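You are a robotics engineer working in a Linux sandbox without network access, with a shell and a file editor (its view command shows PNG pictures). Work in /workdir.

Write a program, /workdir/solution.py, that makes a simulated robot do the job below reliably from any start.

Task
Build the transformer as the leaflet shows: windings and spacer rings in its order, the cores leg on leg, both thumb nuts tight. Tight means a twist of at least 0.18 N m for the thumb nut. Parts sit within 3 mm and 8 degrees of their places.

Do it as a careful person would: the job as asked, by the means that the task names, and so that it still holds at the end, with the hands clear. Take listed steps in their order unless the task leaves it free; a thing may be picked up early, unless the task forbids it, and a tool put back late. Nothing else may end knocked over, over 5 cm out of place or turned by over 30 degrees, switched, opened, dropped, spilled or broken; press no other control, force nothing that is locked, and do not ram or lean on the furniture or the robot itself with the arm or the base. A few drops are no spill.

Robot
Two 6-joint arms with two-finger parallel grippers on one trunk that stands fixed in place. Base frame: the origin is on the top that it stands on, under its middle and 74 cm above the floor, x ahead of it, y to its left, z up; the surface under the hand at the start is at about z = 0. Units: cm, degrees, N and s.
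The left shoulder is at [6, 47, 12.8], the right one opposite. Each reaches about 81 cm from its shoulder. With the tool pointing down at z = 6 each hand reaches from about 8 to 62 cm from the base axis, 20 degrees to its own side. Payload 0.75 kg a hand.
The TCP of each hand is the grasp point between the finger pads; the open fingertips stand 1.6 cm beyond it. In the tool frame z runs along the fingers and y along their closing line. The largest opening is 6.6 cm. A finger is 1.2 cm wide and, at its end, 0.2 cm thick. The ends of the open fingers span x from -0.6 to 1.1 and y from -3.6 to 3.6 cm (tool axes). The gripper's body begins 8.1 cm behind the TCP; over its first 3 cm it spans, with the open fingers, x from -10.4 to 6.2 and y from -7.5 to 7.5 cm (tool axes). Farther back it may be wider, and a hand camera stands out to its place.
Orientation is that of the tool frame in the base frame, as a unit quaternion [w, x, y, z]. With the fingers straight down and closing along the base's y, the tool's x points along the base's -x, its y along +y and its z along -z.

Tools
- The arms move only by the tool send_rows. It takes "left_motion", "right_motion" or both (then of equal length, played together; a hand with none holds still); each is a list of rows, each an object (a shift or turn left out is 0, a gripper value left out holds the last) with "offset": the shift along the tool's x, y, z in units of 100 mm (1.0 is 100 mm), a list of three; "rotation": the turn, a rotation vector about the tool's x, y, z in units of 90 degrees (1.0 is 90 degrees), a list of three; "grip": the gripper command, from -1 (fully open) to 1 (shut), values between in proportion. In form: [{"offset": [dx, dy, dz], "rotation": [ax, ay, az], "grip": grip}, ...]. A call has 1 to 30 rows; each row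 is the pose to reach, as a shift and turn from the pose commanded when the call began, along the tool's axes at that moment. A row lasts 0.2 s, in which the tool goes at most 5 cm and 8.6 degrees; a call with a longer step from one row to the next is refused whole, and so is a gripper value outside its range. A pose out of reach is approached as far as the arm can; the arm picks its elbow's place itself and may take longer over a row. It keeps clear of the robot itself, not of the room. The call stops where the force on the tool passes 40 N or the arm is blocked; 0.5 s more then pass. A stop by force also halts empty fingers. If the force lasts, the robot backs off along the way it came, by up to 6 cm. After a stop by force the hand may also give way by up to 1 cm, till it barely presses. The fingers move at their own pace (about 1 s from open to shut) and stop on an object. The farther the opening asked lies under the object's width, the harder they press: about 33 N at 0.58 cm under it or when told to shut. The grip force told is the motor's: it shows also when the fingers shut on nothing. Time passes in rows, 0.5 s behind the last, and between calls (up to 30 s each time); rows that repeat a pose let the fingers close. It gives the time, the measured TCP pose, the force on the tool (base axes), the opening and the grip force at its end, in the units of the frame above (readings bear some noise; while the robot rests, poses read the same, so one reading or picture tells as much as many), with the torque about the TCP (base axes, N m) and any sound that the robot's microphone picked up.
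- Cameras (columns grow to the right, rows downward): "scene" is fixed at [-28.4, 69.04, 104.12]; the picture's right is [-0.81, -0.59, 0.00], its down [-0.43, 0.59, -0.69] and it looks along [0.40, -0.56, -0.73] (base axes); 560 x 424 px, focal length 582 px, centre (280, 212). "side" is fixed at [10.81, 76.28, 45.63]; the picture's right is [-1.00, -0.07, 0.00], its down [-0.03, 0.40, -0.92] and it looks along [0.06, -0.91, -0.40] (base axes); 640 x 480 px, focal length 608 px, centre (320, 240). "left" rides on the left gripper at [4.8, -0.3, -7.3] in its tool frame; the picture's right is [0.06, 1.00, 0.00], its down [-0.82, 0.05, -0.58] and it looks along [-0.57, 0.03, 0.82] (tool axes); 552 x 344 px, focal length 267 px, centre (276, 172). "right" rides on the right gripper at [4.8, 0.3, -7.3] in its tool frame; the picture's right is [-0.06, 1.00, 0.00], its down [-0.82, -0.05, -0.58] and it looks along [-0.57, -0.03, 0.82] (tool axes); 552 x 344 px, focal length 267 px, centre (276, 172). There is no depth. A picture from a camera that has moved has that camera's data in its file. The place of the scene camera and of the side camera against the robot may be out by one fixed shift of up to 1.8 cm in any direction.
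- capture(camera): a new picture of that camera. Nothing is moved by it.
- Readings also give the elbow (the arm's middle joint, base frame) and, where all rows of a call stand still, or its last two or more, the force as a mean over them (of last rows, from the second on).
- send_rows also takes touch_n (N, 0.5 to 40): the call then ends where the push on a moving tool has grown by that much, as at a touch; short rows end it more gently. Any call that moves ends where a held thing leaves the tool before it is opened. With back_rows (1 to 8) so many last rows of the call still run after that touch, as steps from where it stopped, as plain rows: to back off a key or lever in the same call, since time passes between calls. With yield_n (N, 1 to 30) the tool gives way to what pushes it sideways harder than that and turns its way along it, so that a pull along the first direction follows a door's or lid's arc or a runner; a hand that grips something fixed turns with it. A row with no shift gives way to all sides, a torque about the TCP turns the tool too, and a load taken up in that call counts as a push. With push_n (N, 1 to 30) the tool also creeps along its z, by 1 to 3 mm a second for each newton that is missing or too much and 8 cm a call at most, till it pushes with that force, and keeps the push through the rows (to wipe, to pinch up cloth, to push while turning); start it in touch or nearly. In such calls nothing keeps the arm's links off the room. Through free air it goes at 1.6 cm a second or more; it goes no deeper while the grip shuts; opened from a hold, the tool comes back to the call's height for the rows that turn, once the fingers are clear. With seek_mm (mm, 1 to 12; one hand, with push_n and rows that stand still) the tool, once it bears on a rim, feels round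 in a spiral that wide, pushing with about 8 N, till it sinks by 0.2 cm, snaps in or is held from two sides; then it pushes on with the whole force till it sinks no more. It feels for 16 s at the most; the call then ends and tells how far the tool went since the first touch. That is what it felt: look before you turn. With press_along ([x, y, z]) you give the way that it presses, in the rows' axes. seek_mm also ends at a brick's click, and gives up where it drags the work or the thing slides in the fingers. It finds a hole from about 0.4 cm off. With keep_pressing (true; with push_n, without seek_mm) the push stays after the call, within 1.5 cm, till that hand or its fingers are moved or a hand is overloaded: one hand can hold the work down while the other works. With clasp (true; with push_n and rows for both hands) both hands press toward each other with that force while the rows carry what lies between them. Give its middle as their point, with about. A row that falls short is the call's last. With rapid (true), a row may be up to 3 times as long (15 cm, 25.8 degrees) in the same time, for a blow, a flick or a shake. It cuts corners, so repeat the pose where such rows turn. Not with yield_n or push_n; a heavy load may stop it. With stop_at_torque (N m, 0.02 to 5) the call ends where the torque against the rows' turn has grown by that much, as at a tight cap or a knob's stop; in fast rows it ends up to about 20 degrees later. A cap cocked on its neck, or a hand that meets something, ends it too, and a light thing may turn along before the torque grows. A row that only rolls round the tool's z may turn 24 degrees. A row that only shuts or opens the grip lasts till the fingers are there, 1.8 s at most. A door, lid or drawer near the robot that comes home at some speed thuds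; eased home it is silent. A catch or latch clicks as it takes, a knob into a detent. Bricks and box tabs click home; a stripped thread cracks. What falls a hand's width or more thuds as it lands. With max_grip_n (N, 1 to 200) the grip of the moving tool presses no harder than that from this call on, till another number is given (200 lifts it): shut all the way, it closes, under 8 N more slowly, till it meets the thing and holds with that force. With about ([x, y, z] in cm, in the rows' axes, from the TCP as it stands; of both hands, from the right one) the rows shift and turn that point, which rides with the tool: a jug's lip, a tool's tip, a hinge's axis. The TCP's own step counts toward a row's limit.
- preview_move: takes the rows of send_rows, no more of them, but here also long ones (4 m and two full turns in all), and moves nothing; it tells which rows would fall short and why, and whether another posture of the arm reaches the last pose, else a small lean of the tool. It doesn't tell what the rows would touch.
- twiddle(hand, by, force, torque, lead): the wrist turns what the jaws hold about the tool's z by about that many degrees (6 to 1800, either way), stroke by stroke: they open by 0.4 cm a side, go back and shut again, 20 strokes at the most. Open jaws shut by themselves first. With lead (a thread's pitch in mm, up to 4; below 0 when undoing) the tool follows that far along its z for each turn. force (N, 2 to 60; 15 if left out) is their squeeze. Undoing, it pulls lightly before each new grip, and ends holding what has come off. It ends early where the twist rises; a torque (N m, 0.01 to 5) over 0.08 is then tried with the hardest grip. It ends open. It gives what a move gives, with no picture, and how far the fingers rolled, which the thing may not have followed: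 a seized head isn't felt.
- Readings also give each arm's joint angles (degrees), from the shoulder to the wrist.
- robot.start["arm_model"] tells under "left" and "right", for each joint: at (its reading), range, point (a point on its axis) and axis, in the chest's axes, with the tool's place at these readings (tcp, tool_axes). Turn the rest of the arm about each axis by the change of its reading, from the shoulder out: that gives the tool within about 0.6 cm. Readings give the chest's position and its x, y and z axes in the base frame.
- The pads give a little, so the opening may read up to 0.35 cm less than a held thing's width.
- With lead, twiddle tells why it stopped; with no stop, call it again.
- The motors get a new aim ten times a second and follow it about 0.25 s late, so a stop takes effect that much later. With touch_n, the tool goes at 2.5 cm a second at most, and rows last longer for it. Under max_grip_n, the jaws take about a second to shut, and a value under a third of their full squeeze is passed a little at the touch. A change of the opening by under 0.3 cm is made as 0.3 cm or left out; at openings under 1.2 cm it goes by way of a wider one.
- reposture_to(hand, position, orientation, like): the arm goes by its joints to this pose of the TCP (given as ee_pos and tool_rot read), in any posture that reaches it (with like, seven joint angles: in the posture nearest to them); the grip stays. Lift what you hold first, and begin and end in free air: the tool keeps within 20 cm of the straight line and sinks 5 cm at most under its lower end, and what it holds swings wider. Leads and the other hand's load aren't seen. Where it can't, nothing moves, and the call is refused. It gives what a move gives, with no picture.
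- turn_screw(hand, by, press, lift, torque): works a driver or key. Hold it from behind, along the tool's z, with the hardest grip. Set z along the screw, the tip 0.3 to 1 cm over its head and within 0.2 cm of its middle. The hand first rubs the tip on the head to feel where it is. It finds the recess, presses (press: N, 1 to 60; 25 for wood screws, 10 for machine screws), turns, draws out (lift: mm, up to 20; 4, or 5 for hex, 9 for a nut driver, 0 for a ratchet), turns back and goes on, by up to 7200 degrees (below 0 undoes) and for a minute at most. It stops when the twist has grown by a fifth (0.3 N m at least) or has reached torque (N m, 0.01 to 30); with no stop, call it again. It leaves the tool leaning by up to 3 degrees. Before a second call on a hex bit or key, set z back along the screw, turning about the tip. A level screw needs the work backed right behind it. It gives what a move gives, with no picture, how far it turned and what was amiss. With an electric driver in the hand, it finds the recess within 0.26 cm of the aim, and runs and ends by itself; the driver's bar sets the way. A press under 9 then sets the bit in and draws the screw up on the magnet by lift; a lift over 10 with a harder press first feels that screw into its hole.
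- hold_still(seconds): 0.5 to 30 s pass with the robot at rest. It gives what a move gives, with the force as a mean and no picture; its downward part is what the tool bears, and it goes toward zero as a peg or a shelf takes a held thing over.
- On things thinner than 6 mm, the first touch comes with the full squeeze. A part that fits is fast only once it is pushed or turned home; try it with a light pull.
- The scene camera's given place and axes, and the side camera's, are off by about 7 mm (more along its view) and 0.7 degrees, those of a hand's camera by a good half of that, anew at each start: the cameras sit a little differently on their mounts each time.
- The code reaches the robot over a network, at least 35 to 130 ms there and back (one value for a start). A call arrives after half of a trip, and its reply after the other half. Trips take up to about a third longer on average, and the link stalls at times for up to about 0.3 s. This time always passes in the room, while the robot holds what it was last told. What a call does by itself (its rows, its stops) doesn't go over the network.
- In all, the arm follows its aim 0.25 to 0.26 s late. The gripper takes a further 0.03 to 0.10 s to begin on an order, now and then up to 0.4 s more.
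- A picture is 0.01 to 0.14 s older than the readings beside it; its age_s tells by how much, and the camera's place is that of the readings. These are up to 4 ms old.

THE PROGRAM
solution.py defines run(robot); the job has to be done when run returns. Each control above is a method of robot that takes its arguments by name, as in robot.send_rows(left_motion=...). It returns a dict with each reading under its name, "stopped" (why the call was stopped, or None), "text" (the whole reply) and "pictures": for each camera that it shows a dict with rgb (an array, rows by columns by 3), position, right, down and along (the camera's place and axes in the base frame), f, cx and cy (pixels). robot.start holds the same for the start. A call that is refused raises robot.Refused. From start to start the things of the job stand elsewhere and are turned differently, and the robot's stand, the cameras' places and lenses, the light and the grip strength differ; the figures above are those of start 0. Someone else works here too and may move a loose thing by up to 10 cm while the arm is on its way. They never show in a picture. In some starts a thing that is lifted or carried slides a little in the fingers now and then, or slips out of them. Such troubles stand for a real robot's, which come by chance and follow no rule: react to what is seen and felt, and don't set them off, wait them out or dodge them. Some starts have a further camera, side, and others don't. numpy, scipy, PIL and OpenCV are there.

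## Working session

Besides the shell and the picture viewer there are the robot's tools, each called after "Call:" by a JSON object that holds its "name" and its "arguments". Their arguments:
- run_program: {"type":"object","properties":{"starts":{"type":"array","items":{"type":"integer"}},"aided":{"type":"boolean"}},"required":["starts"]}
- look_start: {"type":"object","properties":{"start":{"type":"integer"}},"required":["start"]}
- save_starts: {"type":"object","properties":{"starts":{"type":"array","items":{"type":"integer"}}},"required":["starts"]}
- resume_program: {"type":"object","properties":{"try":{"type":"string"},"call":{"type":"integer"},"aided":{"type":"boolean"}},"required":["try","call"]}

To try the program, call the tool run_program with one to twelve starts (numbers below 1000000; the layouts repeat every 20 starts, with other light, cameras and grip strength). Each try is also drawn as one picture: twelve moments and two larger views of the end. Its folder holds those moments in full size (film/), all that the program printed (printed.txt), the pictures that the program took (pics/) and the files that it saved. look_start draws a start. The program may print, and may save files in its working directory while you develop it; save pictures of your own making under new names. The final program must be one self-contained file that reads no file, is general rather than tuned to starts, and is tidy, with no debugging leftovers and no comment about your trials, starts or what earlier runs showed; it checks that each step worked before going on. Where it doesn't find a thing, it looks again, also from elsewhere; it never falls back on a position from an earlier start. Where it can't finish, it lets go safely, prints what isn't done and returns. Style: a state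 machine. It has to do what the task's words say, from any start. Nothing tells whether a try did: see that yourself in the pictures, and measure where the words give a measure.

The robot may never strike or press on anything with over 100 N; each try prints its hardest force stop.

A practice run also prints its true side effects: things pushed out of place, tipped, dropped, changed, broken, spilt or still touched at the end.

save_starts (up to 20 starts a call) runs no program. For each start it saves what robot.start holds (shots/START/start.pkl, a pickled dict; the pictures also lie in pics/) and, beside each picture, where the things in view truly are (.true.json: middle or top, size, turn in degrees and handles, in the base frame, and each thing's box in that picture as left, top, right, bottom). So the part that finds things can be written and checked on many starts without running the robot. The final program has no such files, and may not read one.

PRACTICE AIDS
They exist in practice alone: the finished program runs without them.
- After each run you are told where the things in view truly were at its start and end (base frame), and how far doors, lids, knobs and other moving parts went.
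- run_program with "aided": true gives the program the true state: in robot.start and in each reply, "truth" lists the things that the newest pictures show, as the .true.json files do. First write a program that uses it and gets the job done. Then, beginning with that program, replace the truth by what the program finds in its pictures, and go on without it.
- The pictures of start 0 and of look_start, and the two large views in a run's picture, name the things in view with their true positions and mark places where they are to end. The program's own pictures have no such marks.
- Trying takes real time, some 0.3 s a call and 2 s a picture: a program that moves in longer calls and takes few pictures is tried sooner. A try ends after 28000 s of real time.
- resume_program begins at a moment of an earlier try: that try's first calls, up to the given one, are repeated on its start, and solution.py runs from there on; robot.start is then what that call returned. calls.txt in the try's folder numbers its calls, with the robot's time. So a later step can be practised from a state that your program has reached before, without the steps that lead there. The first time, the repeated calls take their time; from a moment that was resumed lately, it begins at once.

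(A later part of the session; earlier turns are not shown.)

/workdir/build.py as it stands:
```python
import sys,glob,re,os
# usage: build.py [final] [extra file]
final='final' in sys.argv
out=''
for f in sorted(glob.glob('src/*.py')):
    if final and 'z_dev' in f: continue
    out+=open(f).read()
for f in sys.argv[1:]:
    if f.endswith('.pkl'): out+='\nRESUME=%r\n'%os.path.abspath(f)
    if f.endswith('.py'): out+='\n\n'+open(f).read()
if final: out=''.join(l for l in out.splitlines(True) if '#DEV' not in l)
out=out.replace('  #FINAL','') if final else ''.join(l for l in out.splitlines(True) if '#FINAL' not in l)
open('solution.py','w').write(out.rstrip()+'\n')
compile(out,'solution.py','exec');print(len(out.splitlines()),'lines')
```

```bash
cd /workdir && sed -n 1,400p src/i_job.py
```

```text
# ---------------------------------------------------------------- the job

GRIP_FORCE, HARDEST = 24, 200
SURVEY = ((30, 52), (28, 44), (26, 36), (24, 28), (22, 20), (21, 12), (20, 4))
LANES = ((15, -24), (22, -16), (8, -30))
ALL_ROUND = ((-130, 8, 0, 0), (-65, -4, 0, 0), (0, 16, 0, 0), (65, -4, 0, 0), (130, 8, 0, 0))
SWEEP = ((0, 4, 0, 0), (0, 8, -4, -9), (0, 0, 4, 9))
CLOSE_UP = ((0, 8, 0, 0), (-40, -4, 8, 0), (40, -4, -8, 0))
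LEEWAY = 4.0
TIGHT, SURELY_TIGHT, AMPLE, ROLL_FRICTION = 0.18, 0.225, 0.28, 0.04
FREE_RUN = 4.6 * 360 * DEG


class Job:
    """The state machine. Each state does one step, checks it and returns the state that comes next.

    A state that finds its step undone raises Trouble; recover then takes over.
    """

    def __init__(self, robot):
        self.arms = [Arm(robot, 'left'), Arm(robot, 'right')]
        self.calibration = Calibration(self.arms)
        self.views, self.things, self.built, self.decoys, self.slack = [], [], [], [], []
        self.bench = self.base = self.seen_base = self.thing = self.seen_thing = self.plan = self.held = None
        self.base_lost = self.released = self.snug = self.freeing = False
        self.overviews = self.troubles = self.tries = 0
        self.leeway, self.rolled, self.felt, self.twists = LEEWAY, 0.0, np.zeros(3), []

    # ------------------------------------------------------------ what all states share

    @property
    def arm(self):
        return self.plan.grip.arm

    @property
    def shape(self):
        return LEAFLET_ORDER[len(self.built)]

    @property
    def foot(self):
        return self.held[:3, 3]

    @property
    def holding(self):
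        return self.held is not None and self.arm.width > self.plan.grip.width - 0.6

    @property
    def seat(self):
        """Where the next part belongs, in the base's frame: around the part that guides it."""
        seat = seats()[len(self.built)]
        if 0 < len(self.built) < LEAFLET_ORDER.index(BAR):
            guide = self.built[min(1, len(self.built) - 1)][1]
            seat = pose(self.built[0][1][:3, :3], (*guide[:2, 3], seat[2, 3]))
        return seat

    def scene(self, without):
        """All known shapes with their poses, but for one thing."""
        return ([(BASE, self.base)] + [(shape, self.base @ at) for shape, at in self.built]
                + [(thing.shape, thing.place) for thing in self.things if thing is not without])

    def map_without(self, thing, margin=0.4):
        self.bench.raise_map(self.base, self.scene(thing), [arm.chain.shoulder for arm in self.arms], margin)

    def travel(self, arm, goal):
        """Takes a hand to goal by a clear way, after the other one has made room. A part is carried low and slowly."""
        for other in self.arms:
            if other is not arm and apart(other.tool, parking(other)) > 3:
                path = route(self.bench, other, parking(other), hand_points(6.6), HIGH)
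                other.move(*path[::2], parking(other), step=4)
        points = hand_points(round(arm.width))
        if self.held is None:
            path = route(self.bench, arm, goal, points, HIGH)
            arm.move(path[0], *path[:-1:2], path[-1], path[-1], goal, step=4)
        else:
            points = np.vstack([points, apply(self.held, body_points(self.thing.shape))])
            path = route(self.bench, arm, goal, points, LOW)
            arm.move(path[0], *path, path[-1], goal, step=2.4)

    def rise(self, z=12.5):
        """Lifts the hand straight out of whatever it stands in."""
        arm = self.arm
        if arm.tool[2, 3] < z - 0.5:
            heights = sorted({min(arm.tool[2, 3] + 2, z), z})
            arm.move(*[leaned(arm, at_height(arm.tool, height)) for height in heights], step=1.2)

    def look(self):
        return self.arm.look().hide_fingers()

    def measure_held(self, view):
        """Finds how the part sits in the fingers; it may have slid, or swung about their closing line."""
        mount, shape = self.arm.mount, self.thing.shape
        starts = [inv(mount) @ pose(p=TIPS) @ pose(rot_y(swing * DEG)) @ pose(p=-TIPS) @ self.held
                  for swing in (0, -8, 8, -16, 16, -25, 25)]
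        still, slid = [view.fit(shape, T, info(0.2, 0.05, 0.15, 0.8, 2, 2), reaches=(3.5, 2.5, 2))
                       for T in (starts[0], view.slide(shape, starts[:1], 16)[0])]
        swung = [view.fit(shape, T, info(0.3, 0.1, 0.3, 2, 5, 3), reaches=(4, 2.5, 2))
                 for T in view.slide(shape, starts[1:], 16)[:3]]
        fits = [still, slid, *swung]
        fit = fits[np.argmax([fit.support + view.match(shape, fit.pose) - 0.3 * lean(inv(still.pose) @ fit.pose) - doubt
                              for fit, doubt in zip(fits, (0, 0.03, 0.09, 0.09, 0.09))])]
        say(' held %.2f %.0f' % (fit.support, fit.amount), untwist(inv(self.held) @ mount @ fit.pose) / [1, 1, 1, DEG, DEG, DEG])  #DEV
        note('held', view, [(shape, fit.pose)])  #DEV
        if fit.support < 0.55:
            raise Trouble('the %s does not sit in the fingers' % shape.name)
        self.held = mount @ fit.pose
        swing = lean(self.plan.grip.hold @ self.held)
        if swing > (5 if shape is NUT else 14) * DEG and self.plan.direct:
            raise Trouble('the %s hangs askew in the fingers' % shape.name)

    def sight_base(self, view, guesses, reach, more=()):
        body = Assembly([(BASE, np.eye(4)), *self.built, *more])
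        others = [] if self.held is None else [(self.thing.shape, inv(view.arm.mount) @ self.held)]
        sighting = sight_assembly(view, body, guesses, reach, others)
        say(' base %.2f %.0f' % (sighting.fit.support, sighting.fit.amount), untwist(inv(self.base) @ seen_at(sighting)) / [1, 1, 1, DEG, DEG, DEG])  #DEV
        note('base', view, [(body, sighting.fit.pose, others)])  #DEV
        return sighting

    def measure_base(self, view, reach, more=()):
        """Finds the base's pose as this arm sees it."""
        sighting = self.sight_base(view, [shifted(self.base, UP * z) for z in (0, -0.3, 0.3)], reach, more)
        if sighting.score < 0.64:
            self.base_lost = True
            raise Trouble('the base is not where it was')
        self.seen_base = seen_at(sighting)
        self.base = levelled(self.seen_base)

    # ------------------------------------------------------------ looking round

    def overview(self):
        """Each hand in turn takes pictures along a lane high over the bench."""
        for arm in self.arms:
            arm.move(at_height(arm.tool, max(arm.tool[2, 3], 20)), parking(arm), step=4)
        found = []
        for arm, y in zip(self.arms, LANES[self.overviews % len(LANES)]):
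            if arm.width < 6.3:
                arm.grip(6.6)
            views = []
            for x, target in SURVEY:
                arm.move(facing(np.array([x, y, 36.0]), (target, y, 0)), step=4)
                views.append(arm.look())
            arm.move(parking(arm), step=4)
            if arm.bench_colour is None:
                arm.finger_mount = find_mount(views)
                arm.bench_colour = bench_colour([view.hide_fingers() for view in views])
            found += [view.hide_fingers() for view in views]
        self.overviews += 1
        return found

    def survey(self):
        self.views += self.overview()
        found = find_base(self.views)
        if not found:
            raise Trouble('the base is not to be seen')
        self.calibration = Calibration(self.arms)
        self.calibration.new_mark(levelled(seen_at(found[0])))
        for sighting in found:
            self.book_base(sighting)
        return self.calibrate

    def book_base(self, sighting):
        self.calibration.add(sighting, 0)
        self.calibration.solve(3, 1e4)
        self.base = self.calibration.marks[0]

    def calibrate(self):
        """Each hand looks at the base from all round, which gives away the arm's errors."""
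        for arm in sorted(self.arms, key=lambda a: flat(a.chain.shoulder - self.base[:3, 3])):
            self.bench = Bench(self.views)
            self.map_without(None)
            for goal in outlooks(self.bench, arm, self.base[:3, 3] + UP, ALL_ROUND, 28):
                self.travel(arm, goal)
                found = find_base([arm.look().hide_fingers()])
                say('look', arm.side, goal[:3, 3], [round(s.score, 2) for s in found])  #DEV
                for sighting in found[:1]:
                    self.book_base(sighting)
        self.calibration.solve(4)
        return self.stock

    def stock(self):
        self.bench = Bench(self.views)
        for group in take_stock(self.views, self.base, self.bench):
            thing = standing(group[0])
            mark = self.calibration.new_mark(thing.place)
            for sighting in group:
                if sighting.score > 0.75:
                    self.calibration.add(sighting, mark)
            self.things.append(thing)
        self.calibration.solve(4)
        self.base = self.calibration.marks[0]
        for thing, place in zip(self.things, self.calibration.marks[1:]):
            thing.place = pose(thing.place[:3, :3], place[:3, 3])
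        self.bench = Bench(self.views)
        self.bench.account_for(self.base, self.things)
        self.views = []
        say('errors', [a.errors / np.r_[[DEG] * 10, 1, DEG, DEG] for a in self.arms], 'base', self.base[:2, 3], yaw_of(self.base) / DEG)  #DEV
        say([(t.shape.name, t.place[:3, 3].round(1).tolist()) for t in self.things])  #DEV
        return self.choose

    # ------------------------------------------------------------ picking

    def plan_for(self, thing):
        """The best plan for a thing. If a close look has not made one possible, the hand may brush what stands near."""
        for margin in (0.4, 0.0)[:1 + thing.inspected]:
            self.map_without(thing, margin)
            plan = best_plan(self.bench, self.arms, thing, self.base @ self.seat)
            if plan is not NO_PLAN:
                break
        return plan

    def pair_nuts(self, nuts):
        """Of two nuts, the one for the first stud, such that both come to their studs most easily."""
        costs = np.zeros((2, 2))
        for (i, nut), (j, seat) in itertools.product(enumerate(nuts), enumerate(seats()[-2:])):
            self.map_without(nut)
            costs[i, j] = min(6, onward_cost(self.bench, self.arms, nut, self.base @ seat))
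        return nuts[:1] if costs[0, 0] + costs[1, 1] <= costs[1, 0] + costs[0, 1] else nuts[1:]

    def choose(self):
        """Decides which thing comes next, which hand takes it and how."""
        if len(self.built) == len(LEAFLET_ORDER):
            return self.finish
        if self.base_lost:
            return self.seek_base
        if not self.built and self.leeway > 1 and not reach_studs(self.arms, self.base, 30):
            return self.slide_base
        for thing in self.things:
            thing.take_as(self.shape)
        things = [thing for thing in self.things if thing.shape is self.shape]
        if not things:
            self.thing = None
            return self.search_all
        least = min(quarters(thing.shape, thing.place) for thing in things)
        things = [thing for thing in things if quarters(thing.shape, thing.place) == least]
        if self.shape is NUT and len(things) == 2 and not self.troubles:
            things = self.pair_nuts(things)
        plan, self.thing = min([(self.plan_for(thing), thing) for thing in things], key=lambda option: option[0].cost)
        if plan is NO_PLAN:
            raise Trouble('no hand can get at the %s' % self.shape.name)
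        self.plan, self.released, self.freeing, self.tries, self.views = plan, False, False, 0, []
        say('PLAN', self.shape.name, self.arm.side, 'cost %.1f pitch %.0f tilt %.0f' % (plan.cost, pitch_of(plan.grip.hold) / DEG, tilt_of(self.thing.place) / DEG), plan.direct, plan.grip.opening, self.thing.middle, plan.landing[:3, 3], '%.0f' % (tilt_of(plan.landing) / DEG))  #DEV
        return self.approach

    def slide_base(self):
        """Draws the base a little nearer, so that an upright hand can work on both its studs."""
        self.map_without(None)
        plan, leeway, self.leeway = slide_plan(self.bench, self.arms, self.base, self.leeway), self.leeway, 0
        if plan is NO_PLAN:
            return self.choose
        self.plan, arm, before, hold = plan, plan.grip.arm, self.base, plan.grip.turn @ plan.grip.hold
        self.travel(arm, leaned(arm, shifted(self.base @ hold, UP * HIGH)))
        self.measure_base(self.look(), 25)
        goal = self.seen_base @ hold
        arm.move(shifted(goal, UP * 6), shifted(goal, UP * 0.5), step=1.0, grip=grip_for(plan.grip.opening))
        arm.settle(goal, TIPS, side=0.1, height=0.08, tilt=1.0, yaw=1.0, tries=6)
        arm.grip(0, GRIP_FORCE)
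        start = arm.tool
        if abs(arm.width - plan.grip.width) < 0.4:
            arm.move(shifted(start, (plan.landing[:3, 3] - before[:3, 3]) * (1, 1, 0)), step=0.4, learn=False)
        self.base = levelled(arm.tool @ inv(start) @ self.base)
        say(' slid', arm.width, self.base[:3, 3] - before[:3, 3])  #DEV
        arm.grip(plan.grip.opening)
        self.rise()
        self.measure_base(self.look(), 25)
        self.leeway = leeway - apart(self.base, before) - 0.5
        self.bench.account_for(self.base, [])
        return self.choose

    def approach(self):
        """Goes to the part and takes a close look at where and how it lies."""
        thing, shape = self.thing, self.thing.shape
        self.map_without(None)
        self.travel(self.arm, backed(thing.place @ self.plan.grip.turn @ self.plan.grip.hold, LOOK_BACK))
        if self.arm.width < 6.3:
            self.arm.grip(6.6)
        view = self.look()
        others = view.among(neighbours(thing.middle, shape, self.scene(thing)))
        sighting = sight_part(view, shape, thing.place, 8 if shape is BAR else 25, 1.5, others)
        seen = seen_at(sighting)
        say(' close %.2f %.2f' % (sighting.score, sighting.fit.support), untwist(inv(thing.place) @ seen) / [1, 1, 1, DEG, DEG, DEG])  #DEV
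        note('close', view, [(sighting.shape, sighting.fit.pose)])  #DEV
        if thing.inspected and (sighting.fit.support < 0.55 or sighting.score < 0.25):
            raise Trouble('the %s is not where it was' % shape.name)
        if not thing.inspected and (sighting.fit.support < 0.78 or sighting.score < 0.35):
            return self.inspect
        turn = 0.0 if shape.is_round and lean(thing.place) < 0.1 else rotvec(seen[:3, :3] @ thing.place[:3, :3].T)[2]
        middle, level = apply(seen, shape.middle), thing.middle[2]
        thing.place, self.seen_thing = [
            shifted(turned(thing.place, rot_z(turn), shape.middle), along_sight(view, middle, z) - thing.middle)
            for z in (level, np.clip(middle[2], level - 0.45, level + 0.45))]
        return self.pick

    def pick(self):
        """Closes the fingers on the part and lifts it a little. For a thin part their tips first feel for the bench."""
        arm, thing, grip = self.arm, self.thing, self.plan.grip
        goal = self.seen_thing @ grip.turn @ grip.hold
        arm.move(backed(goal, 4), backed(goal, 0.4), step=1.0, grip=grip_for(grip.opening))
        arm.settle(goal, TIPS, side=0.08, height=0.08, tilt=1.0, yaw=0.8, tries=6)
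        if thing.middle[2] < 0.3:
            arm.dip(TIPS, self.seen_thing[2, 3] - 0.15)
        arm.grip(0, GRIP_FORCE)
        say(' pick', arm.miss(goal, TIPS)[:3], 'width', arm.width, 'force', arm.reply[arm.side + '_finger_force'], arm.push)  #DEV
        if not -0.5 < arm.width - grip.width < 0.15:
            raise Trouble('the fingers missed the %s' % thing.shape.name)
        self.held = inv(arm.tool) @ self.seen_thing @ grip.turn
        self.held[1, 3] -= apply(self.held, thing.shape.middle)[1]
        self.map_without(thing)
        arm.move(leaned(arm, shifted(arm.tool, UP * LOW)), step=1.0)
        self.measure_held(self.look())
        return self.carry if self.plan.direct else self.put_down

    def put_down(self):
        """Sets the part down where the plan says, to be taken anew."""
        arm, shape, plan = self.arm, self.thing.shape, self.plan
        goal = plan.landing @ inv(self.held)
        if reach_cost(self.bench, arm, shifted(goal, UP * 0.4), plan.grip.opening) == math.inf:
            goal = plan.landing @ plan.grip.hold
        rise = max(shape.lowest(plan.landing) + 0.08 - shape.lowest(goal @ self.held), 0.1 - tip_height(goal))
        goal = shifted(goal, UP * rise)
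        self.travel(arm, leaned(arm, shifted(goal, UP * 2)))
        arm.move(shifted(goal, UP * 0.3), step=0.5)
        arm.dip(TIPS, apply(goal, TIPS)[2])
        place = arm.tool @ self.held
        say(' put', place[:3, 3], '%.0f %.2f' % (tilt_of(place) / DEG, shape.lowest(place)), arm.push)  #DEV
        self.update(Thing(shape, shifted(place, -UP * shape.lowest(place))))
        self.held = None
        arm.grip(plan.grip.opening)
        arm.move(leaned(arm, backed(arm.tool, LOOK_BACK)), step=1.5)
        return self.choose if tilt_of(place) < 6 * DEG else self.inspect

    def update(self, thing):
        """Books what is now known of the part that is being worked on."""
        self.things = [other for other in self.things if other is not self.thing] + [thing]
        self.thing = thing

    # ------------------------------------------------------------ placing

    def over_seat(self, z):
        """The seat raised to height z, as this arm has seen and felt it."""
        return shifted(self.seen_base @ at_height(self.seat, z), self.felt)

    def tool_over(self, z):
        """The tool pose that holds the part upright over its seat, with its foot at height z."""
        turn = yaw_of(inv(self.over_seat(z)) @ self.plan.landing)
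        turn = turn if self.shape.is_round else turn - wrap(turn, math.pi)
        return self.over_seat(z) @ pose(rot_z(turn)) @ inv(pose(DOWN, self.foot) if self.shape is NUT else self.held)

    def measure_both(self):
        """The held part against the mouth of its way in, from one picture."""
        view, sighted = self.look(), self.seen_base
        self.measure_held(view)
        self.measure_base(view, 8)
        say(' drift', apply(inv(sighted) @ self.seen_base, self.seat[:3, 3]) - self.seat[:3, 3])  #DEV
        if self.shape is NUT and apart(sighted @ self.seat, self.seen_base @ self.seat) < 0.4:
            self.seen_base = sighted
        off = inv(self.over_seat(HOLDS[self.shape].entry)) @ self.arm.tool @ self.held
        say(' both', self.arm.tool[:3, :3].T @ self.seen_base[:3, :3] @ off[:3, 3] * (1, 1, -1), '%.1f' % (lean(off) / DEG))  #DEV
        return off

    def take_as_rim(self, height):
        """The part rests on a rim that it seems to be height above: it is misjudged along the line of sight."""
        sight = self.arm.tool[:3, :3] @ (self.foot - (STUD_X * (self.shape is BAR), 0, 0) - self.arm.mount[:3, 3])
        self.felt = sight / sight[2] * np.clip(self.felt[2] + height, -0.35, 0.35)
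        say(' felt', self.felt)  #DEV

    def carry(self):
        arm, self.seen_base, self.felt = self.arm, self.base, np.zeros(3)
        hover = HOLDS[self.shape].entry + 1.8
        self.travel(arm, leaned(arm, self.tool_over(hover)))
        view = self.look()
        self.measure_held(view)
        self.measure_base(view, 18)
        if self.shape is NUT:
            return self.sight_stud
        arm.move(leaned(arm, self.tool_over(hover)), step=1.2)
        return self.aim

    def sight_stud(self):
        """From above, the nut hides its stud. So the stud is sighted from two sides, and is where the sights cross."""
        arm, top, crossings = self.arm, self.seat[:3, 3] * (1, 1, 0) + UP * STUD_TOP, []
        for aside in (4.8, -2.7):
            arm.move(leaned(arm, self.tool_over(STUD_TOP + 1.5) @ pose(p=(aside, 0, 0))), step=1.2)
            view = self.look()
            self.measure_base(view, 18)
            body, T = Assembly([(BASE, np.eye(4)), *self.built]), inv(view.camera) @ self.seen_base
            edges = view.edges(body, T, [(NUT, inv(arm.mount) @ self.held)])
            close = np.linalg.norm(edges.points - top, axis=1) < 2.2
            if close.sum() > 8:
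                edges = Edges(*[a[close] for a in edges])
                T = view.pull(T, T, info(0.05, 0.05, 0.05, 0.01, 0.01, 0.01), edges, 2.5).pose
            note('stud', view, [(body, T, [(NUT, inv(arm.mount) @ self.held)])])  #DEV
            ray = view.camera[:3, :3] @ apply(T, top) / np.linalg.norm(apply(T, top))
            crossings.append((1.02 * np.eye(3) - np.outer(ray, ray), apply(view.camera @ T, top)))
        stud = np.linalg.solve(sum(W for W, _ in crossings), sum(W @ point for W, point in crossings))
        say(' crossed', [(arm.tool[:3, :3].T @ (point - stud)).round(2) for _, point in crossings], stud)  #DEV
        self.seen_base = shifted(self.seen_base, stud - apply(self.seen_base, top))
        arm.move(leaned(arm, self.tool_over(STUD_TOP + 1.8)), step=1.2)
        return self.feel_stud
```

```bash
cd /workdir && sed -n 400,760p src/i_job.py; cat src/z_dev.py
```

```text
    def hover(self, goal):
        """Brings the part down, by the shoulder, till it is a little over where the tool pose goal would hold it."""
        q, level = self.arm.joints_for(goal), apply(goal, self.foot)[2]
        if q[2] < 16 * DEG:
            raise Trouble('the seat of the %s is out of reach' % self.shape.name)
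        if not self.arm.play([self.arm.swung(q, self.foot, level + rise) for rise in (1.5, 1.5, 1.1, 0.8, 0.6)]):
            raise Trouble('the %s met something over the base' % self.shape.name)

    def feel_stud(self):
        """Rests the nut on the stud, beside its hole, to feel at what height the two meet."""
        arm, goal = self.arm, self.tool_over(STUD_TOP) @ pose(p=(0, 0.55, 0))
        self.hover(goal)
        arm.settle(goal, self.foot, side=0.08, height=0.1, tilt=1.5, yaw=3.0, tries=5, swing=True)
        arm.dip(self.foot, apply(goal, self.foot)[2] - 0.4)
        say(' dipped', arm.push)  #DEV
        off = self.measure_both()
        if off[2, 3] > -0.25:
            self.take_as_rim(off[2, 3])
        self.lift()
        return self.aim

    def aim(self):
        """Hovers over the way in and lines the part up, so that a swing of the shoulder will take it in."""
        arm, entry, yaw = self.arm, HOLDS[self.shape].entry, 0.4 if self.shape is BAR else 1.0
        self.hover(self.tool_over(entry))
        self.measure_both()
        goal = shifted(self.tool_over(entry), rot_z(2.4 * self.tries) @ (0.045 * math.sqrt(self.tries), 0, 0))
        arm.settle(goal, self.foot, side=0.035, height=0.1, tilt=1.0, yaw=yaw, tries=10, swing=True)
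        say(' settled', arm.miss(goal, self.foot, arm.swung(arm.q, self.foot, apply(goal, self.foot)[2])) / [1, 1, 1, DEG, DEG, DEG], 'hover %.2f' % -arm.miss(goal, self.foot)[2])  #DEV
        return self.enter

    def enter(self):
        """Dips the part a little into its way, and looks whether it went in or met a rim."""
        arm, shape = self.arm, self.shape
        level = apply(self.tool_over(HOLDS[shape].entry), self.foot)[2]
        arm.dip(self.foot, level - (0.38 if shape is NUT else 0.32))
        if shape is BAR and apply(arm.tool, self.foot)[2] < level - 0.12:
            arm.dip(self.foot, level - 0.62)
        say(' dipped', arm.push, '%.2f' % (apply(arm.tool, self.foot)[2] - level))  #DEV
        off = self.measure_both()
        if shape is NUT:
            return self.start_nut if off[2, 3] < -0.1 and flat(off[:3, 3]) < 0.22 else self.draw_back
        if off[2, 3] < (-0.38 if shape is BAR else -0.17) and lean(off) < 5 * DEG:
            return self.lower
        if lean(off) < 2.5 * DEG and (shape is BAR or off[2, 3] > 0):
            self.take_as_rim(off[2, 3])
        return self.draw_back

    def lift(self):
        """Takes the held part straight up by the shoulder alone, so that it drags nothing along."""
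        arm = self.arm
        height = apply(arm.tool, self.foot)[2]
        if not arm.play([arm.swung(arm.q, self.foot, height + rise) for rise in (0.4, 0.8, 1.2, 1.7)], learn=False):
            raise Trouble('the %s is caught' % self.shape.name)

    def draw_back(self):
        self.tries += 1
        if self.tries > 6:
            raise Trouble('the %s does not go in' % self.shape.name)
        self.lift()
        return self.sight_stud if self.shape is NUT else self.aim

    def lower(self):
        """Lowers the part till just over its seat, and lets go."""
        arm = self.arm
        goal = self.tool_over(self.seat[2, 3] + 0.1 + max(0.0, HOLDS[self.shape].lowest - tip_height(inv(self.held))))
        if arm.miss(goal, self.foot)[2] < -0.6:
            arm.move(shifted(goal, UP * 0.15), step=0.4, learn=False)
        if -0.7 < arm.miss(goal, self.foot)[2] < -0.15:
            arm.dip(self.foot, apply(goal, self.foot)[2])
        say(' lowered', arm.miss(goal, self.foot) / [1, 1, 1, DEG, DEG, DEG], arm.push)  #DEV
        self.held, self.released = None, True
        arm.grip(min(6.6, self.plan.grip.width + 2.2))
        return self.check

    def check(self):
        """Looks whether the part sits in its place, and where exactly it and the next one's guide have come to rest."""
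        arm, shape = self.arm, self.shape
        self.rise()
        self.map_without(self.thing)
        over = self.base @ pose(rot_z(yaw_of(inv(self.base) @ self.plan.landing)), self.seat[:3, 3])
        self.travel(arm, leaned(arm, at_height(over @ hand_pose((1, 0, 0)), max(12.6, self.seat[2, 3] + 6))))
        view = self.look()
        self.measure_base(view, 20, [(shape, self.seat)])
        base, built = inv(view.camera) @ self.seen_base, self.built + [(shape, self.seat)]
        others = [(BASE, base)] + [(part, base @ at) for part, at in self.built]
        fit = view.fit(shape, base @ self.seat, info(0.1, 0.1, 0.1, 1, 1, 2), others, (4, 2.5, 2))
        off = inv(base @ self.seat) @ fit.pose
        inside = grown(view.covered(shape, fit.pose, others), -1)
        colour = view.mean('plain' if shape in (SPACER, BAR) else looks(shape), inside)
        say(' check', shape.name, '%.2f %.0f col %.2f' % (fit.support, fit.amount, colour), untwist(off) / [1, 1, 1, DEG, DEG, DEG])  #DEV
        if fit.support < 0.62 or colour < 0.4 or abs(off[2, 3]) > 0.27 or lean(off) > 4 * DEG:
            raise Trouble('the %s is not in its place' % shape.name)
        rebook(view, base, built, len(self.built))
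        if shape in RINGS:
            rebook(view, base, built, LEAFLET_ORDER.index(FORMER))
        if shape is UPPER_CORE:
            base = view.fit(BASE, base, BASE_SPREAD, [(part, base @ at) for part, at in built], (3, 2.5, 2)).pose
            rebook(view, base, built, LEAFLET_ORDER.index(RED))
        return self.tick_off(built)

    def tick_off(self, built):
        if self.shape is NUT and max(self.twists) < TIGHT:
            self.slack.append(max(self.twists))
        self.things.remove(self.thing)
        for arm in self.arms:
            arm.failures = []
        self.built, self.troubles, self.released, self.thing, self.twists = built, 0, False, None, []
        return self.choose

    # ------------------------------------------------------------ the thumb nuts

    def free_roll(self, sense):
        """How far the wrist can roll, clockwise for a sense of 1, before its range ends or the hand nears something."""
        arm, points, by = self.arm, hand_points(4)[hand_points(4)[:, 2] < -2], 0.0
        allowed = min(1.0, self.bench.risk(apply(arm.tool, points)))
        while (sense * -arm.chain.sign * arm.q[5] + by + 5 * DEG < 165 * DEG
               and self.bench.risk(apply(arm.tool @ pose(rot_z(sense * (by + 5 * DEG))), points)) <= allowed):
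            by += 5 * DEG
        return sense * by

    def start_nut(self):
        """Gives the nut its first turn in the grip that brought it: a short one if it is off the wrist's axis."""
        self.arm.roll(min(self.free_roll(1), 0.5 / max(flat(self.foot), 0.2)), 8, stop_at_torque=0.15)
        self.thing.place = pose(self.seen_base[:3, :3], apply(self.arm.tool, self.foot))
        say(' started', self.foot)  #DEV
        self.held, self.released, self.snug, self.tries, self.rolled = None, True, False, 0, 0.0
        return self.regrip

    def reach_nut(self):
        """Brings an upright hand over a nut that sits on its stud but is not yet tight."""
        self.map_without(None)
        width = HOLDS[NUT].width
        options = [Grip(0, arm, np.eye(4), grasp(NUT, 0), width, width + 1.4) for arm in self.arms]
        plan = direct_plan(self.bench, NUT, options, self.base @ self.seat)
        if plan is NO_PLAN:
            raise Trouble('no hand can get at the thumb nut')
        self.plan, self.released, self.snug, self.tries, self.rolled = plan, True, False, 0, FREE_RUN
        self.travel(self.arm, leaned(self.arm, at_height(plan.landing, STUD_TOP + 2) @ plan.grip.hold))
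        return self.regrip

    def regrip(self):
        """Lets go, rolls back, looks at the nut and sets the wrist's axis on it."""
        arm, nut = self.arm, self.thing
        arm.grip(HOLDS[NUT].width + 1.4)
        arm.roll(max(self.free_roll(-1), -70 * DEG) if self.snug else self.free_roll(-1), 22)
        view = self.look()
        fit = view.fit(NUT, view.slide(NUT, [inv(view.camera) @ nut.place], 18)[0], info(0.2, 0.2, 0.2, 1, 1, 2))
        seen = view.camera @ fit.pose
        say(' nut %.2f' % fit.support, seen[:3, 3] - (self.base @ self.seat)[:3, 3], apply(inv(nut.place), seen[:3, 3]), apply(inv(seen) @ arm.tool, (0, 0, TIP_Z))[2].round(2), '%.1f' % (lean(inv(nut.place) @ arm.tool) / DEG))  #DEV
        note('nut', view, [(NUT, fit.pose)])  #DEV
        if fit.support < 0.7 or np.linalg.norm(seen[:3, 3] - nut.place[:3, 3]) > 0.9:
            raise Trouble('the thumb nut is not on its stud')
        nut.place, self.tries = pose(nut.place[:3, :3], seen[:3, 3]), self.tries + 1
        self.base = shifted(self.base, (nut.place - self.base @ self.seat)[:3, 3] * (1, 1, 0))
        if self.tries > 45 or self.rolled > 4 * FREE_RUN:
            raise Trouble('the thumb nut does not run down its stud')
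        goal = nut.place @ pose(rot_z(yaw_of(inv(nut.place) @ arm.tool))) @ grasp(NUT, 0)
        if arm.tool[2, 3] > goal[2, 3] + 0.8:
            arm.move(shifted(goal, UP * 1.2), shifted(goal, UP * 0.2), step=0.5)
        arm.settle(goal, (0, 0, TIP_Z), side=0.06, height=0.12, tilt=1.0, yaw=5, tries=6)
        return self.tighten if self.snug else self.turn

    def turn(self):
        """One stroke, slow near the end of the thread, and stopped where the nut comes home."""
        arm = self.arm
        arm.grip(0, GRIP_FORCE)
        if abs(arm.width - HOLDS[NUT].width) > 0.3:
            raise Trouble('the fingers missed the thumb nut')
        before, by = arm.q[5], self.free_roll(1)
        self.snug = not arm.roll(by, 20 if self.rolled + by < FREE_RUN else 4, stop_at_torque=0.13) or arm.twist > 0.12
        self.rolled += abs(arm.q[5] - before)
        say(' turned %.0f' % (abs(arm.q[5] - before) / DEG), self.snug, '%.2f' % arm.twist, arm.width)  #DEV
        return self.regrip

    def tighten(self):
        """Creeps on with the hardest grip till the twist is ample, or has been enough and falls as the fingers slip."""
        arm, twists, reached = self.arm, [0.0, 0.0], 0.0
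        arm.grip(0, HARDEST)
        while len(twists) < (26 if reached > 0.06 else 12):
            arm.roll((1.5 if twists[-1] > 0.06 else 3) * DEG, 2)
            twists.append(arm.twist - ROLL_FRICTION)
            lately = float(np.mean(twists[-3:]))
            reached = max(reached, lately)
            if lately > AMPLE or reached > SURELY_TIGHT and lately < reached - 0.015:
                break
        say(' tight %.2f' % reached, np.array(twists[2:]) + ROLL_FRICTION, arm.reply[arm.side + '_finger_force'], arm.width)  #DEV
        self.snug = reached > 0.11
        self.twists += [reached] * self.snug
        if not self.snug or reached < SURELY_TIGHT and len(self.twists) < 4:
            return self.regrip
        arm.grip(HOLDS[NUT].width + 2.2)
        return self.check

    # ------------------------------------------------------------ when a step fails

    def recover(self):
        """Gets the hand clear. A part still in the fingers is put down on the bench."""
        if not self.things and not self.built:
            return self.survey
        for arm in self.arms:
            arm.failures += [arm.tool] * (apart(arm.tool, parking(arm)) > 3)
        if self.holding and not (self.freeing and self.arm.blocked):
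            self.freeing = True
            self.lift()
            self.map_without(self.thing)
            grip = self.plan.grip._replace(cost=0, hold=inv(self.held))
            back = Plan(1e6, grip, self.thing.place @ grip.turn, False)
            self.plan = cheapest([back, relay_plan(self.bench, self.arms, self.thing, [grip], self.base @ self.seat)])
            return self.put_down
        if self.held is not None:
            self.thing.place, self.held = levelled(self.arm.tool @ self.held), None
        elif self.released:
            self.thing.place = self.base @ self.seat
        if self.plan is not None:
            self.arm.grip(max(self.arm.width, self.plan.grip.opening))
            self.rise()
        if self.base_lost:
            return self.seek_base
        if self.thing is None:
            return self.choose
        return self.inspect if self.released else self.search

    def sweep(self, target, manners, height):
        """Pictures of a place, from the arm that is nearer."""
        self.map_without(None)
        arm = min(self.arms, key=lambda a: flat(a.chain.shoulder - target))
        for goal in outlooks(self.bench, arm, target, manners, height):
            self.travel(arm, goal)
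            if arm.width < 6.3:
                arm.grip(6.6)
            yield arm.look().hide_fingers()

    def seek_base(self):
        for views in (self.sweep(self.base[:3, 3], SWEEP, 28), None):
            for view in views or self.overview():
                guesses = [guess for _, guess in base_guesses(view)[:2]]
                guesses += [self.base @ pose(rot_z(turn * DEG)) for turn in range(-75, 91, 15)]
                sighting = self.sight_base(view, guesses, 100, [(self.shape, self.seat)] * self.released)
                if sighting.score > 0.76 and sighting.fit.amount > 120:
                    seen = view.camera @ alike(BASE, sighting.fit, inv(view.camera) @ self.base).pose
                    self.base, self.base_lost = levelled(seen), False
                    self.bench.account_for(self.base, [])
                    if self.released:
                        self.thing.place = self.base @ self.seat
                    return self.inspect if self.released else self.choose
        raise Trouble('the base is not to be found')

    def take_up(self, views, near, least):
        """Books the next part where these pictures show it with a score over least; tells whether they do."""
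        shape, scene, best = self.shape, self.scene(self.thing), Location(least, None, None)
        self.map_without(self.thing)
        done = self.decoys + [apply(place, other.middle) for other, place in scene if other.colour == shape.colour]
        for spot in likely_spots(views, shape, self.bench, scene, near, done)[:8]:
            found = locate(views, shape, spot, scene)
            if found.score > best.score:
                found = found._replace(score=found.score * self.bench.credit(shape, found.place))
                best = max(best, found, key=lambda location: location.score)
            say(' heap', spot, '%.2f' % found.score)  #DEV
            if best.score > 0.7:
                break
        note_all('search', views, shape, best.place, scene)  #DEV
        if best.place is not None:
            self.update(Thing(shape, best.place))
        return best.place is not None

    def search(self):
        """Looks for the part around where it was last."""
        near = self.thing.middle * (1, 1, 0)
        self.views = list(self.sweep(near, SWEEP, 28))
        return self.inspect if self.take_up(self.views, near, 0.5) else self.search_all

    def search_all(self):
        """Looks for the part all over the bench, and settles for a poorer likeness."""
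        views, self.views = self.views + self.overview(), []
        if not self.take_up(views, self.base[:3, 3] if self.thing is None else self.thing.middle, 0.22):
            self.troubles, self.decoys = self.troubles + 2, []
            raise Trouble('the %s is not to be found' % self.shape.name)
        return self.inspect

    def inspect(self):
        """Looks at the part from three sides to see how it lies; it may even be in its seat."""
        shape, middle, self.released = self.shape, self.thing.middle, False
        views = list(self.sweep(middle, CLOSE_UP, 19))
        if flat(middle - self.base[:3, 3]) < 11:
            sightings = [self.sight_base(view, [self.base], 15) for view in views]
            drifts = [untwist(inv(self.base) @ levelled(seen_at(s))) for s in sightings if s.score > 0.66]
            if drifts:
                self.base = self.base @ twist(np.mean(drifts, axis=0))
        found = locate(views, shape, middle, self.scene(self.thing))
        note_all('inspect', views, shape, found.place, self.scene(self.thing))  #DEV
        if found.score < 0.36:
            self.decoys.append(middle)
            raise Trouble('the %s is not where it was' % shape.name)
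        on_rest = self.bench.rest[cells(middle)] and not self.bench.over_base[cells(middle)]
        self.update(Thing(shape, found.place, found.sighting.view if on_rest else None))
        self.thing.inspected, self.decoys = True, []
        self.bench.widen(bare_in(views) & (distances(middle) < shape.length + 9))
        self.bench.account_for(self.base, [self.thing])
        off = inv(self.base @ self.seat) @ self.thing.place
        say(' lies %.2f' % found.score, self.thing.middle, 'tilt %.0f low %.2f' % (tilt_of(found.place) / DEG, shape.lowest(found.place)), self.thing.on_rest)  #DEV
        if shape is NUT and flat(off[:3, 3]) < 0.5 and -0.6 < off[2, 3] < 1 and tilt_of(off) < 12 * DEG:
            tightened = self.twists and off[2, 3] < 0.45
            return self.tick_off(self.built + [(shape, self.seat)]) if tightened else self.reach_nut
        if flat(off[:3, 3]) < 0.35 and abs(off[2, 3]) < 0.28 and same_way(shape, off, np.eye(4), 6 * DEG):
            return self.tick_off(self.built + [(shape, self.seat)])
        return self.choose

    # ------------------------------------------------------------ the end

    def finish(self):
        """Lets go of whatever is held, takes the hands clear and tells what is not done."""
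        if self.plan is not None:
            self.held = None
            self.arm.grip(max(self.arm.width, self.plan.grip.opening))
            self.rise()
        for arm in self.arms:
            arm.move(leaned(arm, at_height(arm.tool, max(arm.tool[2, 3], 16))), parking(arm))
        return None

    def report(self):
        missing = [shape.name for shape in LEAFLET_ORDER[len(self.built):]]
        if missing:
            print('Not in place:', ', '.join(missing))
        for twist_reached in self.slack:
            print('Not tight: a thumb nut took only %.2f N m' % twist_reached)
        if not missing and not self.slack:
            print('The transformer is built.')


PATIENCE = 12


def run(robot):
    job = Job(robot)  #FINAL
    state = job.survey  #FINAL
    job, state = resumed(robot, None, None)  #DEV
    while state:
        snapshot(job, state)  #DEV
        try:
            state = state()
        except (Trouble, robot.Refused) as trouble:
            say('TROUBLE', trouble)  #DEV
            job.troubles += 1
            if state == job.finish:
                break
            if job.troubles > PATIENCE + 2 or job.troubles > PATIENCE and not job.holding:
                print('Giving up:', trouble)
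                state = job.finish
            else:
                state = job.recover
    job.report()


import pickle, time, os, glob
np.set_printoptions(precision=2, suppress=True, linewidth=200)
CALLS = [0]
def say(*a):
    with open('log.txt', 'a') as f: print(*a, file=f)
def log_move(arm, reply, cut, astray):
    odd = [l for l in reply['text'].split('\n') if not l.startswith(('left_', 'right_', 'clock', 'chest', 'stopped')) and 'joints allow' not in l]
    if odd: say('   ?', odd)
    if cut or astray: say('   !', arm.side, 'astray' if astray else '', reply['stopped'], [l for l in reply['text'].split('\n') if 'reach' in l or 'leant' in l])
def log_play(arm, start, path, command, heading, learn):
    with open('plays.pkl', 'ab') as f: pickle.dump((CALLS[0], arm.side, start, np.array(path), command, heading, learn, arm.q, arm.leads(arm.q), arm.width, arm.reply[arm.side + '_force']), f)
def draw(v,items,scale=3,crop=True,gamma=.7):
    im=cv2.resize(((v.rgb[:,:,::-1]/255.)**gamma*255).astype(np.uint8),None,fx=scale,fy=scale,interpolation=cv2.INTER_CUBIC);A=[]
    for k,(sh,T,*o) in enumerate(items):
        E=v.edges(sh,T,o[0] if o else ())
        for p in E.pixels: cv2.circle(im,tuple(np.rint(((p+.5)*scale-.5)*16).astype(int)),int(5*scale),[(0,255,0),(255,0,255),(255,255,0)][k%3],-1,cv2.LINE_AA,4)
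        A.append(E.pixels)
    A=np.vstack(A) if A else []
    if crop and len(A):
        a=np.maximum((A.min(0)-12)*scale,0).astype(int);b=((A.max(0)+12)*scale).astype(int);im=im[a[1]:b[1],a[0]:b[0]]
    return im
class Pk(pickle.Pickler):
    def persistent_id(self, o):
        if isinstance(o, Counted): return 'robot'
        if isinstance(o, (type, Shape)):
            return next((k for k, v in globals().items() if v is o), None)
        if isinstance(o, View) and self.lean:
            for k in ('colours', 'grain'): o.__dict__.pop(k, None)
    lean = True
def dump(o, f):
    with open(f, 'wb') as h: Pk(h).dump(o)
def load(f, robot=None):
    class Un(pickle.Unpickler):
        def persistent_load(self, k): return robot if k == 'robot' else globals()[k]
    return Un(open(f, 'rb')).load()
class Counted:
    def __init__(self, robot): self._r = robot; self.start = robot.start; self.Refused = robot.Refused
    def __getattr__(self, k):
        f = getattr(self._r, k)
        def g(**a):
            CALLS[0] += 1
            r = f(**a)
            if 'truth' in r and k == 'capture': TRUTH[:] = r['truth']
            return r
        return g
TRUTH = []
NOTES = [0]
def note(label, view, items):
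    t0 = time.process_time(); NOTES[0] += 1; os.makedirs('n', exist_ok=True)
    v = copy.copy(view); v.image = None
    dump((v, items, list(TRUTH)), 'n/%03d_%s.pkl' % (NOTES[0], label))
def note_all(label, views, shape, place, scene):
    NOTES[0] += 1; os.makedirs('n', exist_ok=True); V = [copy.copy(v) for v in views]
    for v in V: v.image = None
    dump((V, shape, place, scene, list(TRUTH)), 'n/%03d_%s.all' % (NOTES[0], label))
def snapshot(job, state):
    say('[%d] %s' % (CALLS[0], state.__name__))
    os.makedirs('s', exist_ok=True)
    if state.__name__ not in ('calibrate', 'stock', 'choose', 'recover', 'search', 'approach'): return
    if state.__name__ in ('calibrate', 'stock'): dump((job, state.__name__), 's/%d.pkl' % CALLS[0])
    else:
        j = copy.copy(job); j.views = []
        if job.bench is not None:
            j.bench = copy.copy(job.bench); j.bench.heights = j.bench.tight = j.bench.loose = j.bench.near = None
        dump((j, state.__name__), 's/%d_%s.pkl' % (CALLS[0], state.__name__))
RESUME = None
def resumed(robot, job, state):
    robot = Counted(robot)
    if RESUME:
        job, name = load(RESUME, robot); CALLS[0] = int(os.path.basename(RESUME).split('_')[0].split('.')[0])
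        if job.bench is not None: job.map_without(job.thing if job.held is not None else None)
        return job, getattr(job, name)
    job = Job(robot)
    return job, job.survey
```

```bash
cd /workdir && rm -f runs/*/s/[0-9][0-9].pkl; du -sh runs; cp -r src src_bak8; python3 build.py && python3 dev/lint.py solution.py 400 | head; diff <(cat runs/033_start100/solution.py) solution.py
```

```text
5.3G	runs
2550 lines
unused globals ['draw', 'glob', 'run']
unused attrs set()
unused method Pk persistent_id
unused local load {'persistent_load'}
UNDEFINED load {'Un'}
unused local note {'t0'}
unused local resumed {'state'}
shadows cast {'note'}
long lines 0 282
blank runs []
760a761
>         brass = vivid * ramp(hue, 0.41, 0.35)
763c764,765
<             'brass': vivid * ramp(hue, 0.41, 0.35),
---
>             'brass': brass,
>             'brass or glare': np.maximum(brass, 0.5 * ramp(self.image[..., :2].min(2), 200, 225)),
1032a1035,1039
> def looks(shape):
>     """The colour in which a part may show: a nut's flat top can mirror the lamp."""
>     return 'brass or glare' if shape is NUT else shape.colour
> 
> 
1040c1047
<     colour = view.mean(shape.colour, core)
---
>     colour = view.mean(looks(shape), core)
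1067c1074
<     guesses = peaks(view, view.colours[shape.colour], z + 0.6 * shape.height,
---
>     guesses = peaks(view, view.colours[looks(shape)], z + 0.6 * shape.height,
2207c2214
<         colour = view.mean('plain' if shape in (SPACER, BAR) else shape.colour, inside)
---
>         colour = view.mean('plain' if shape in (SPACER, BAR) else looks(shape), inside)
```

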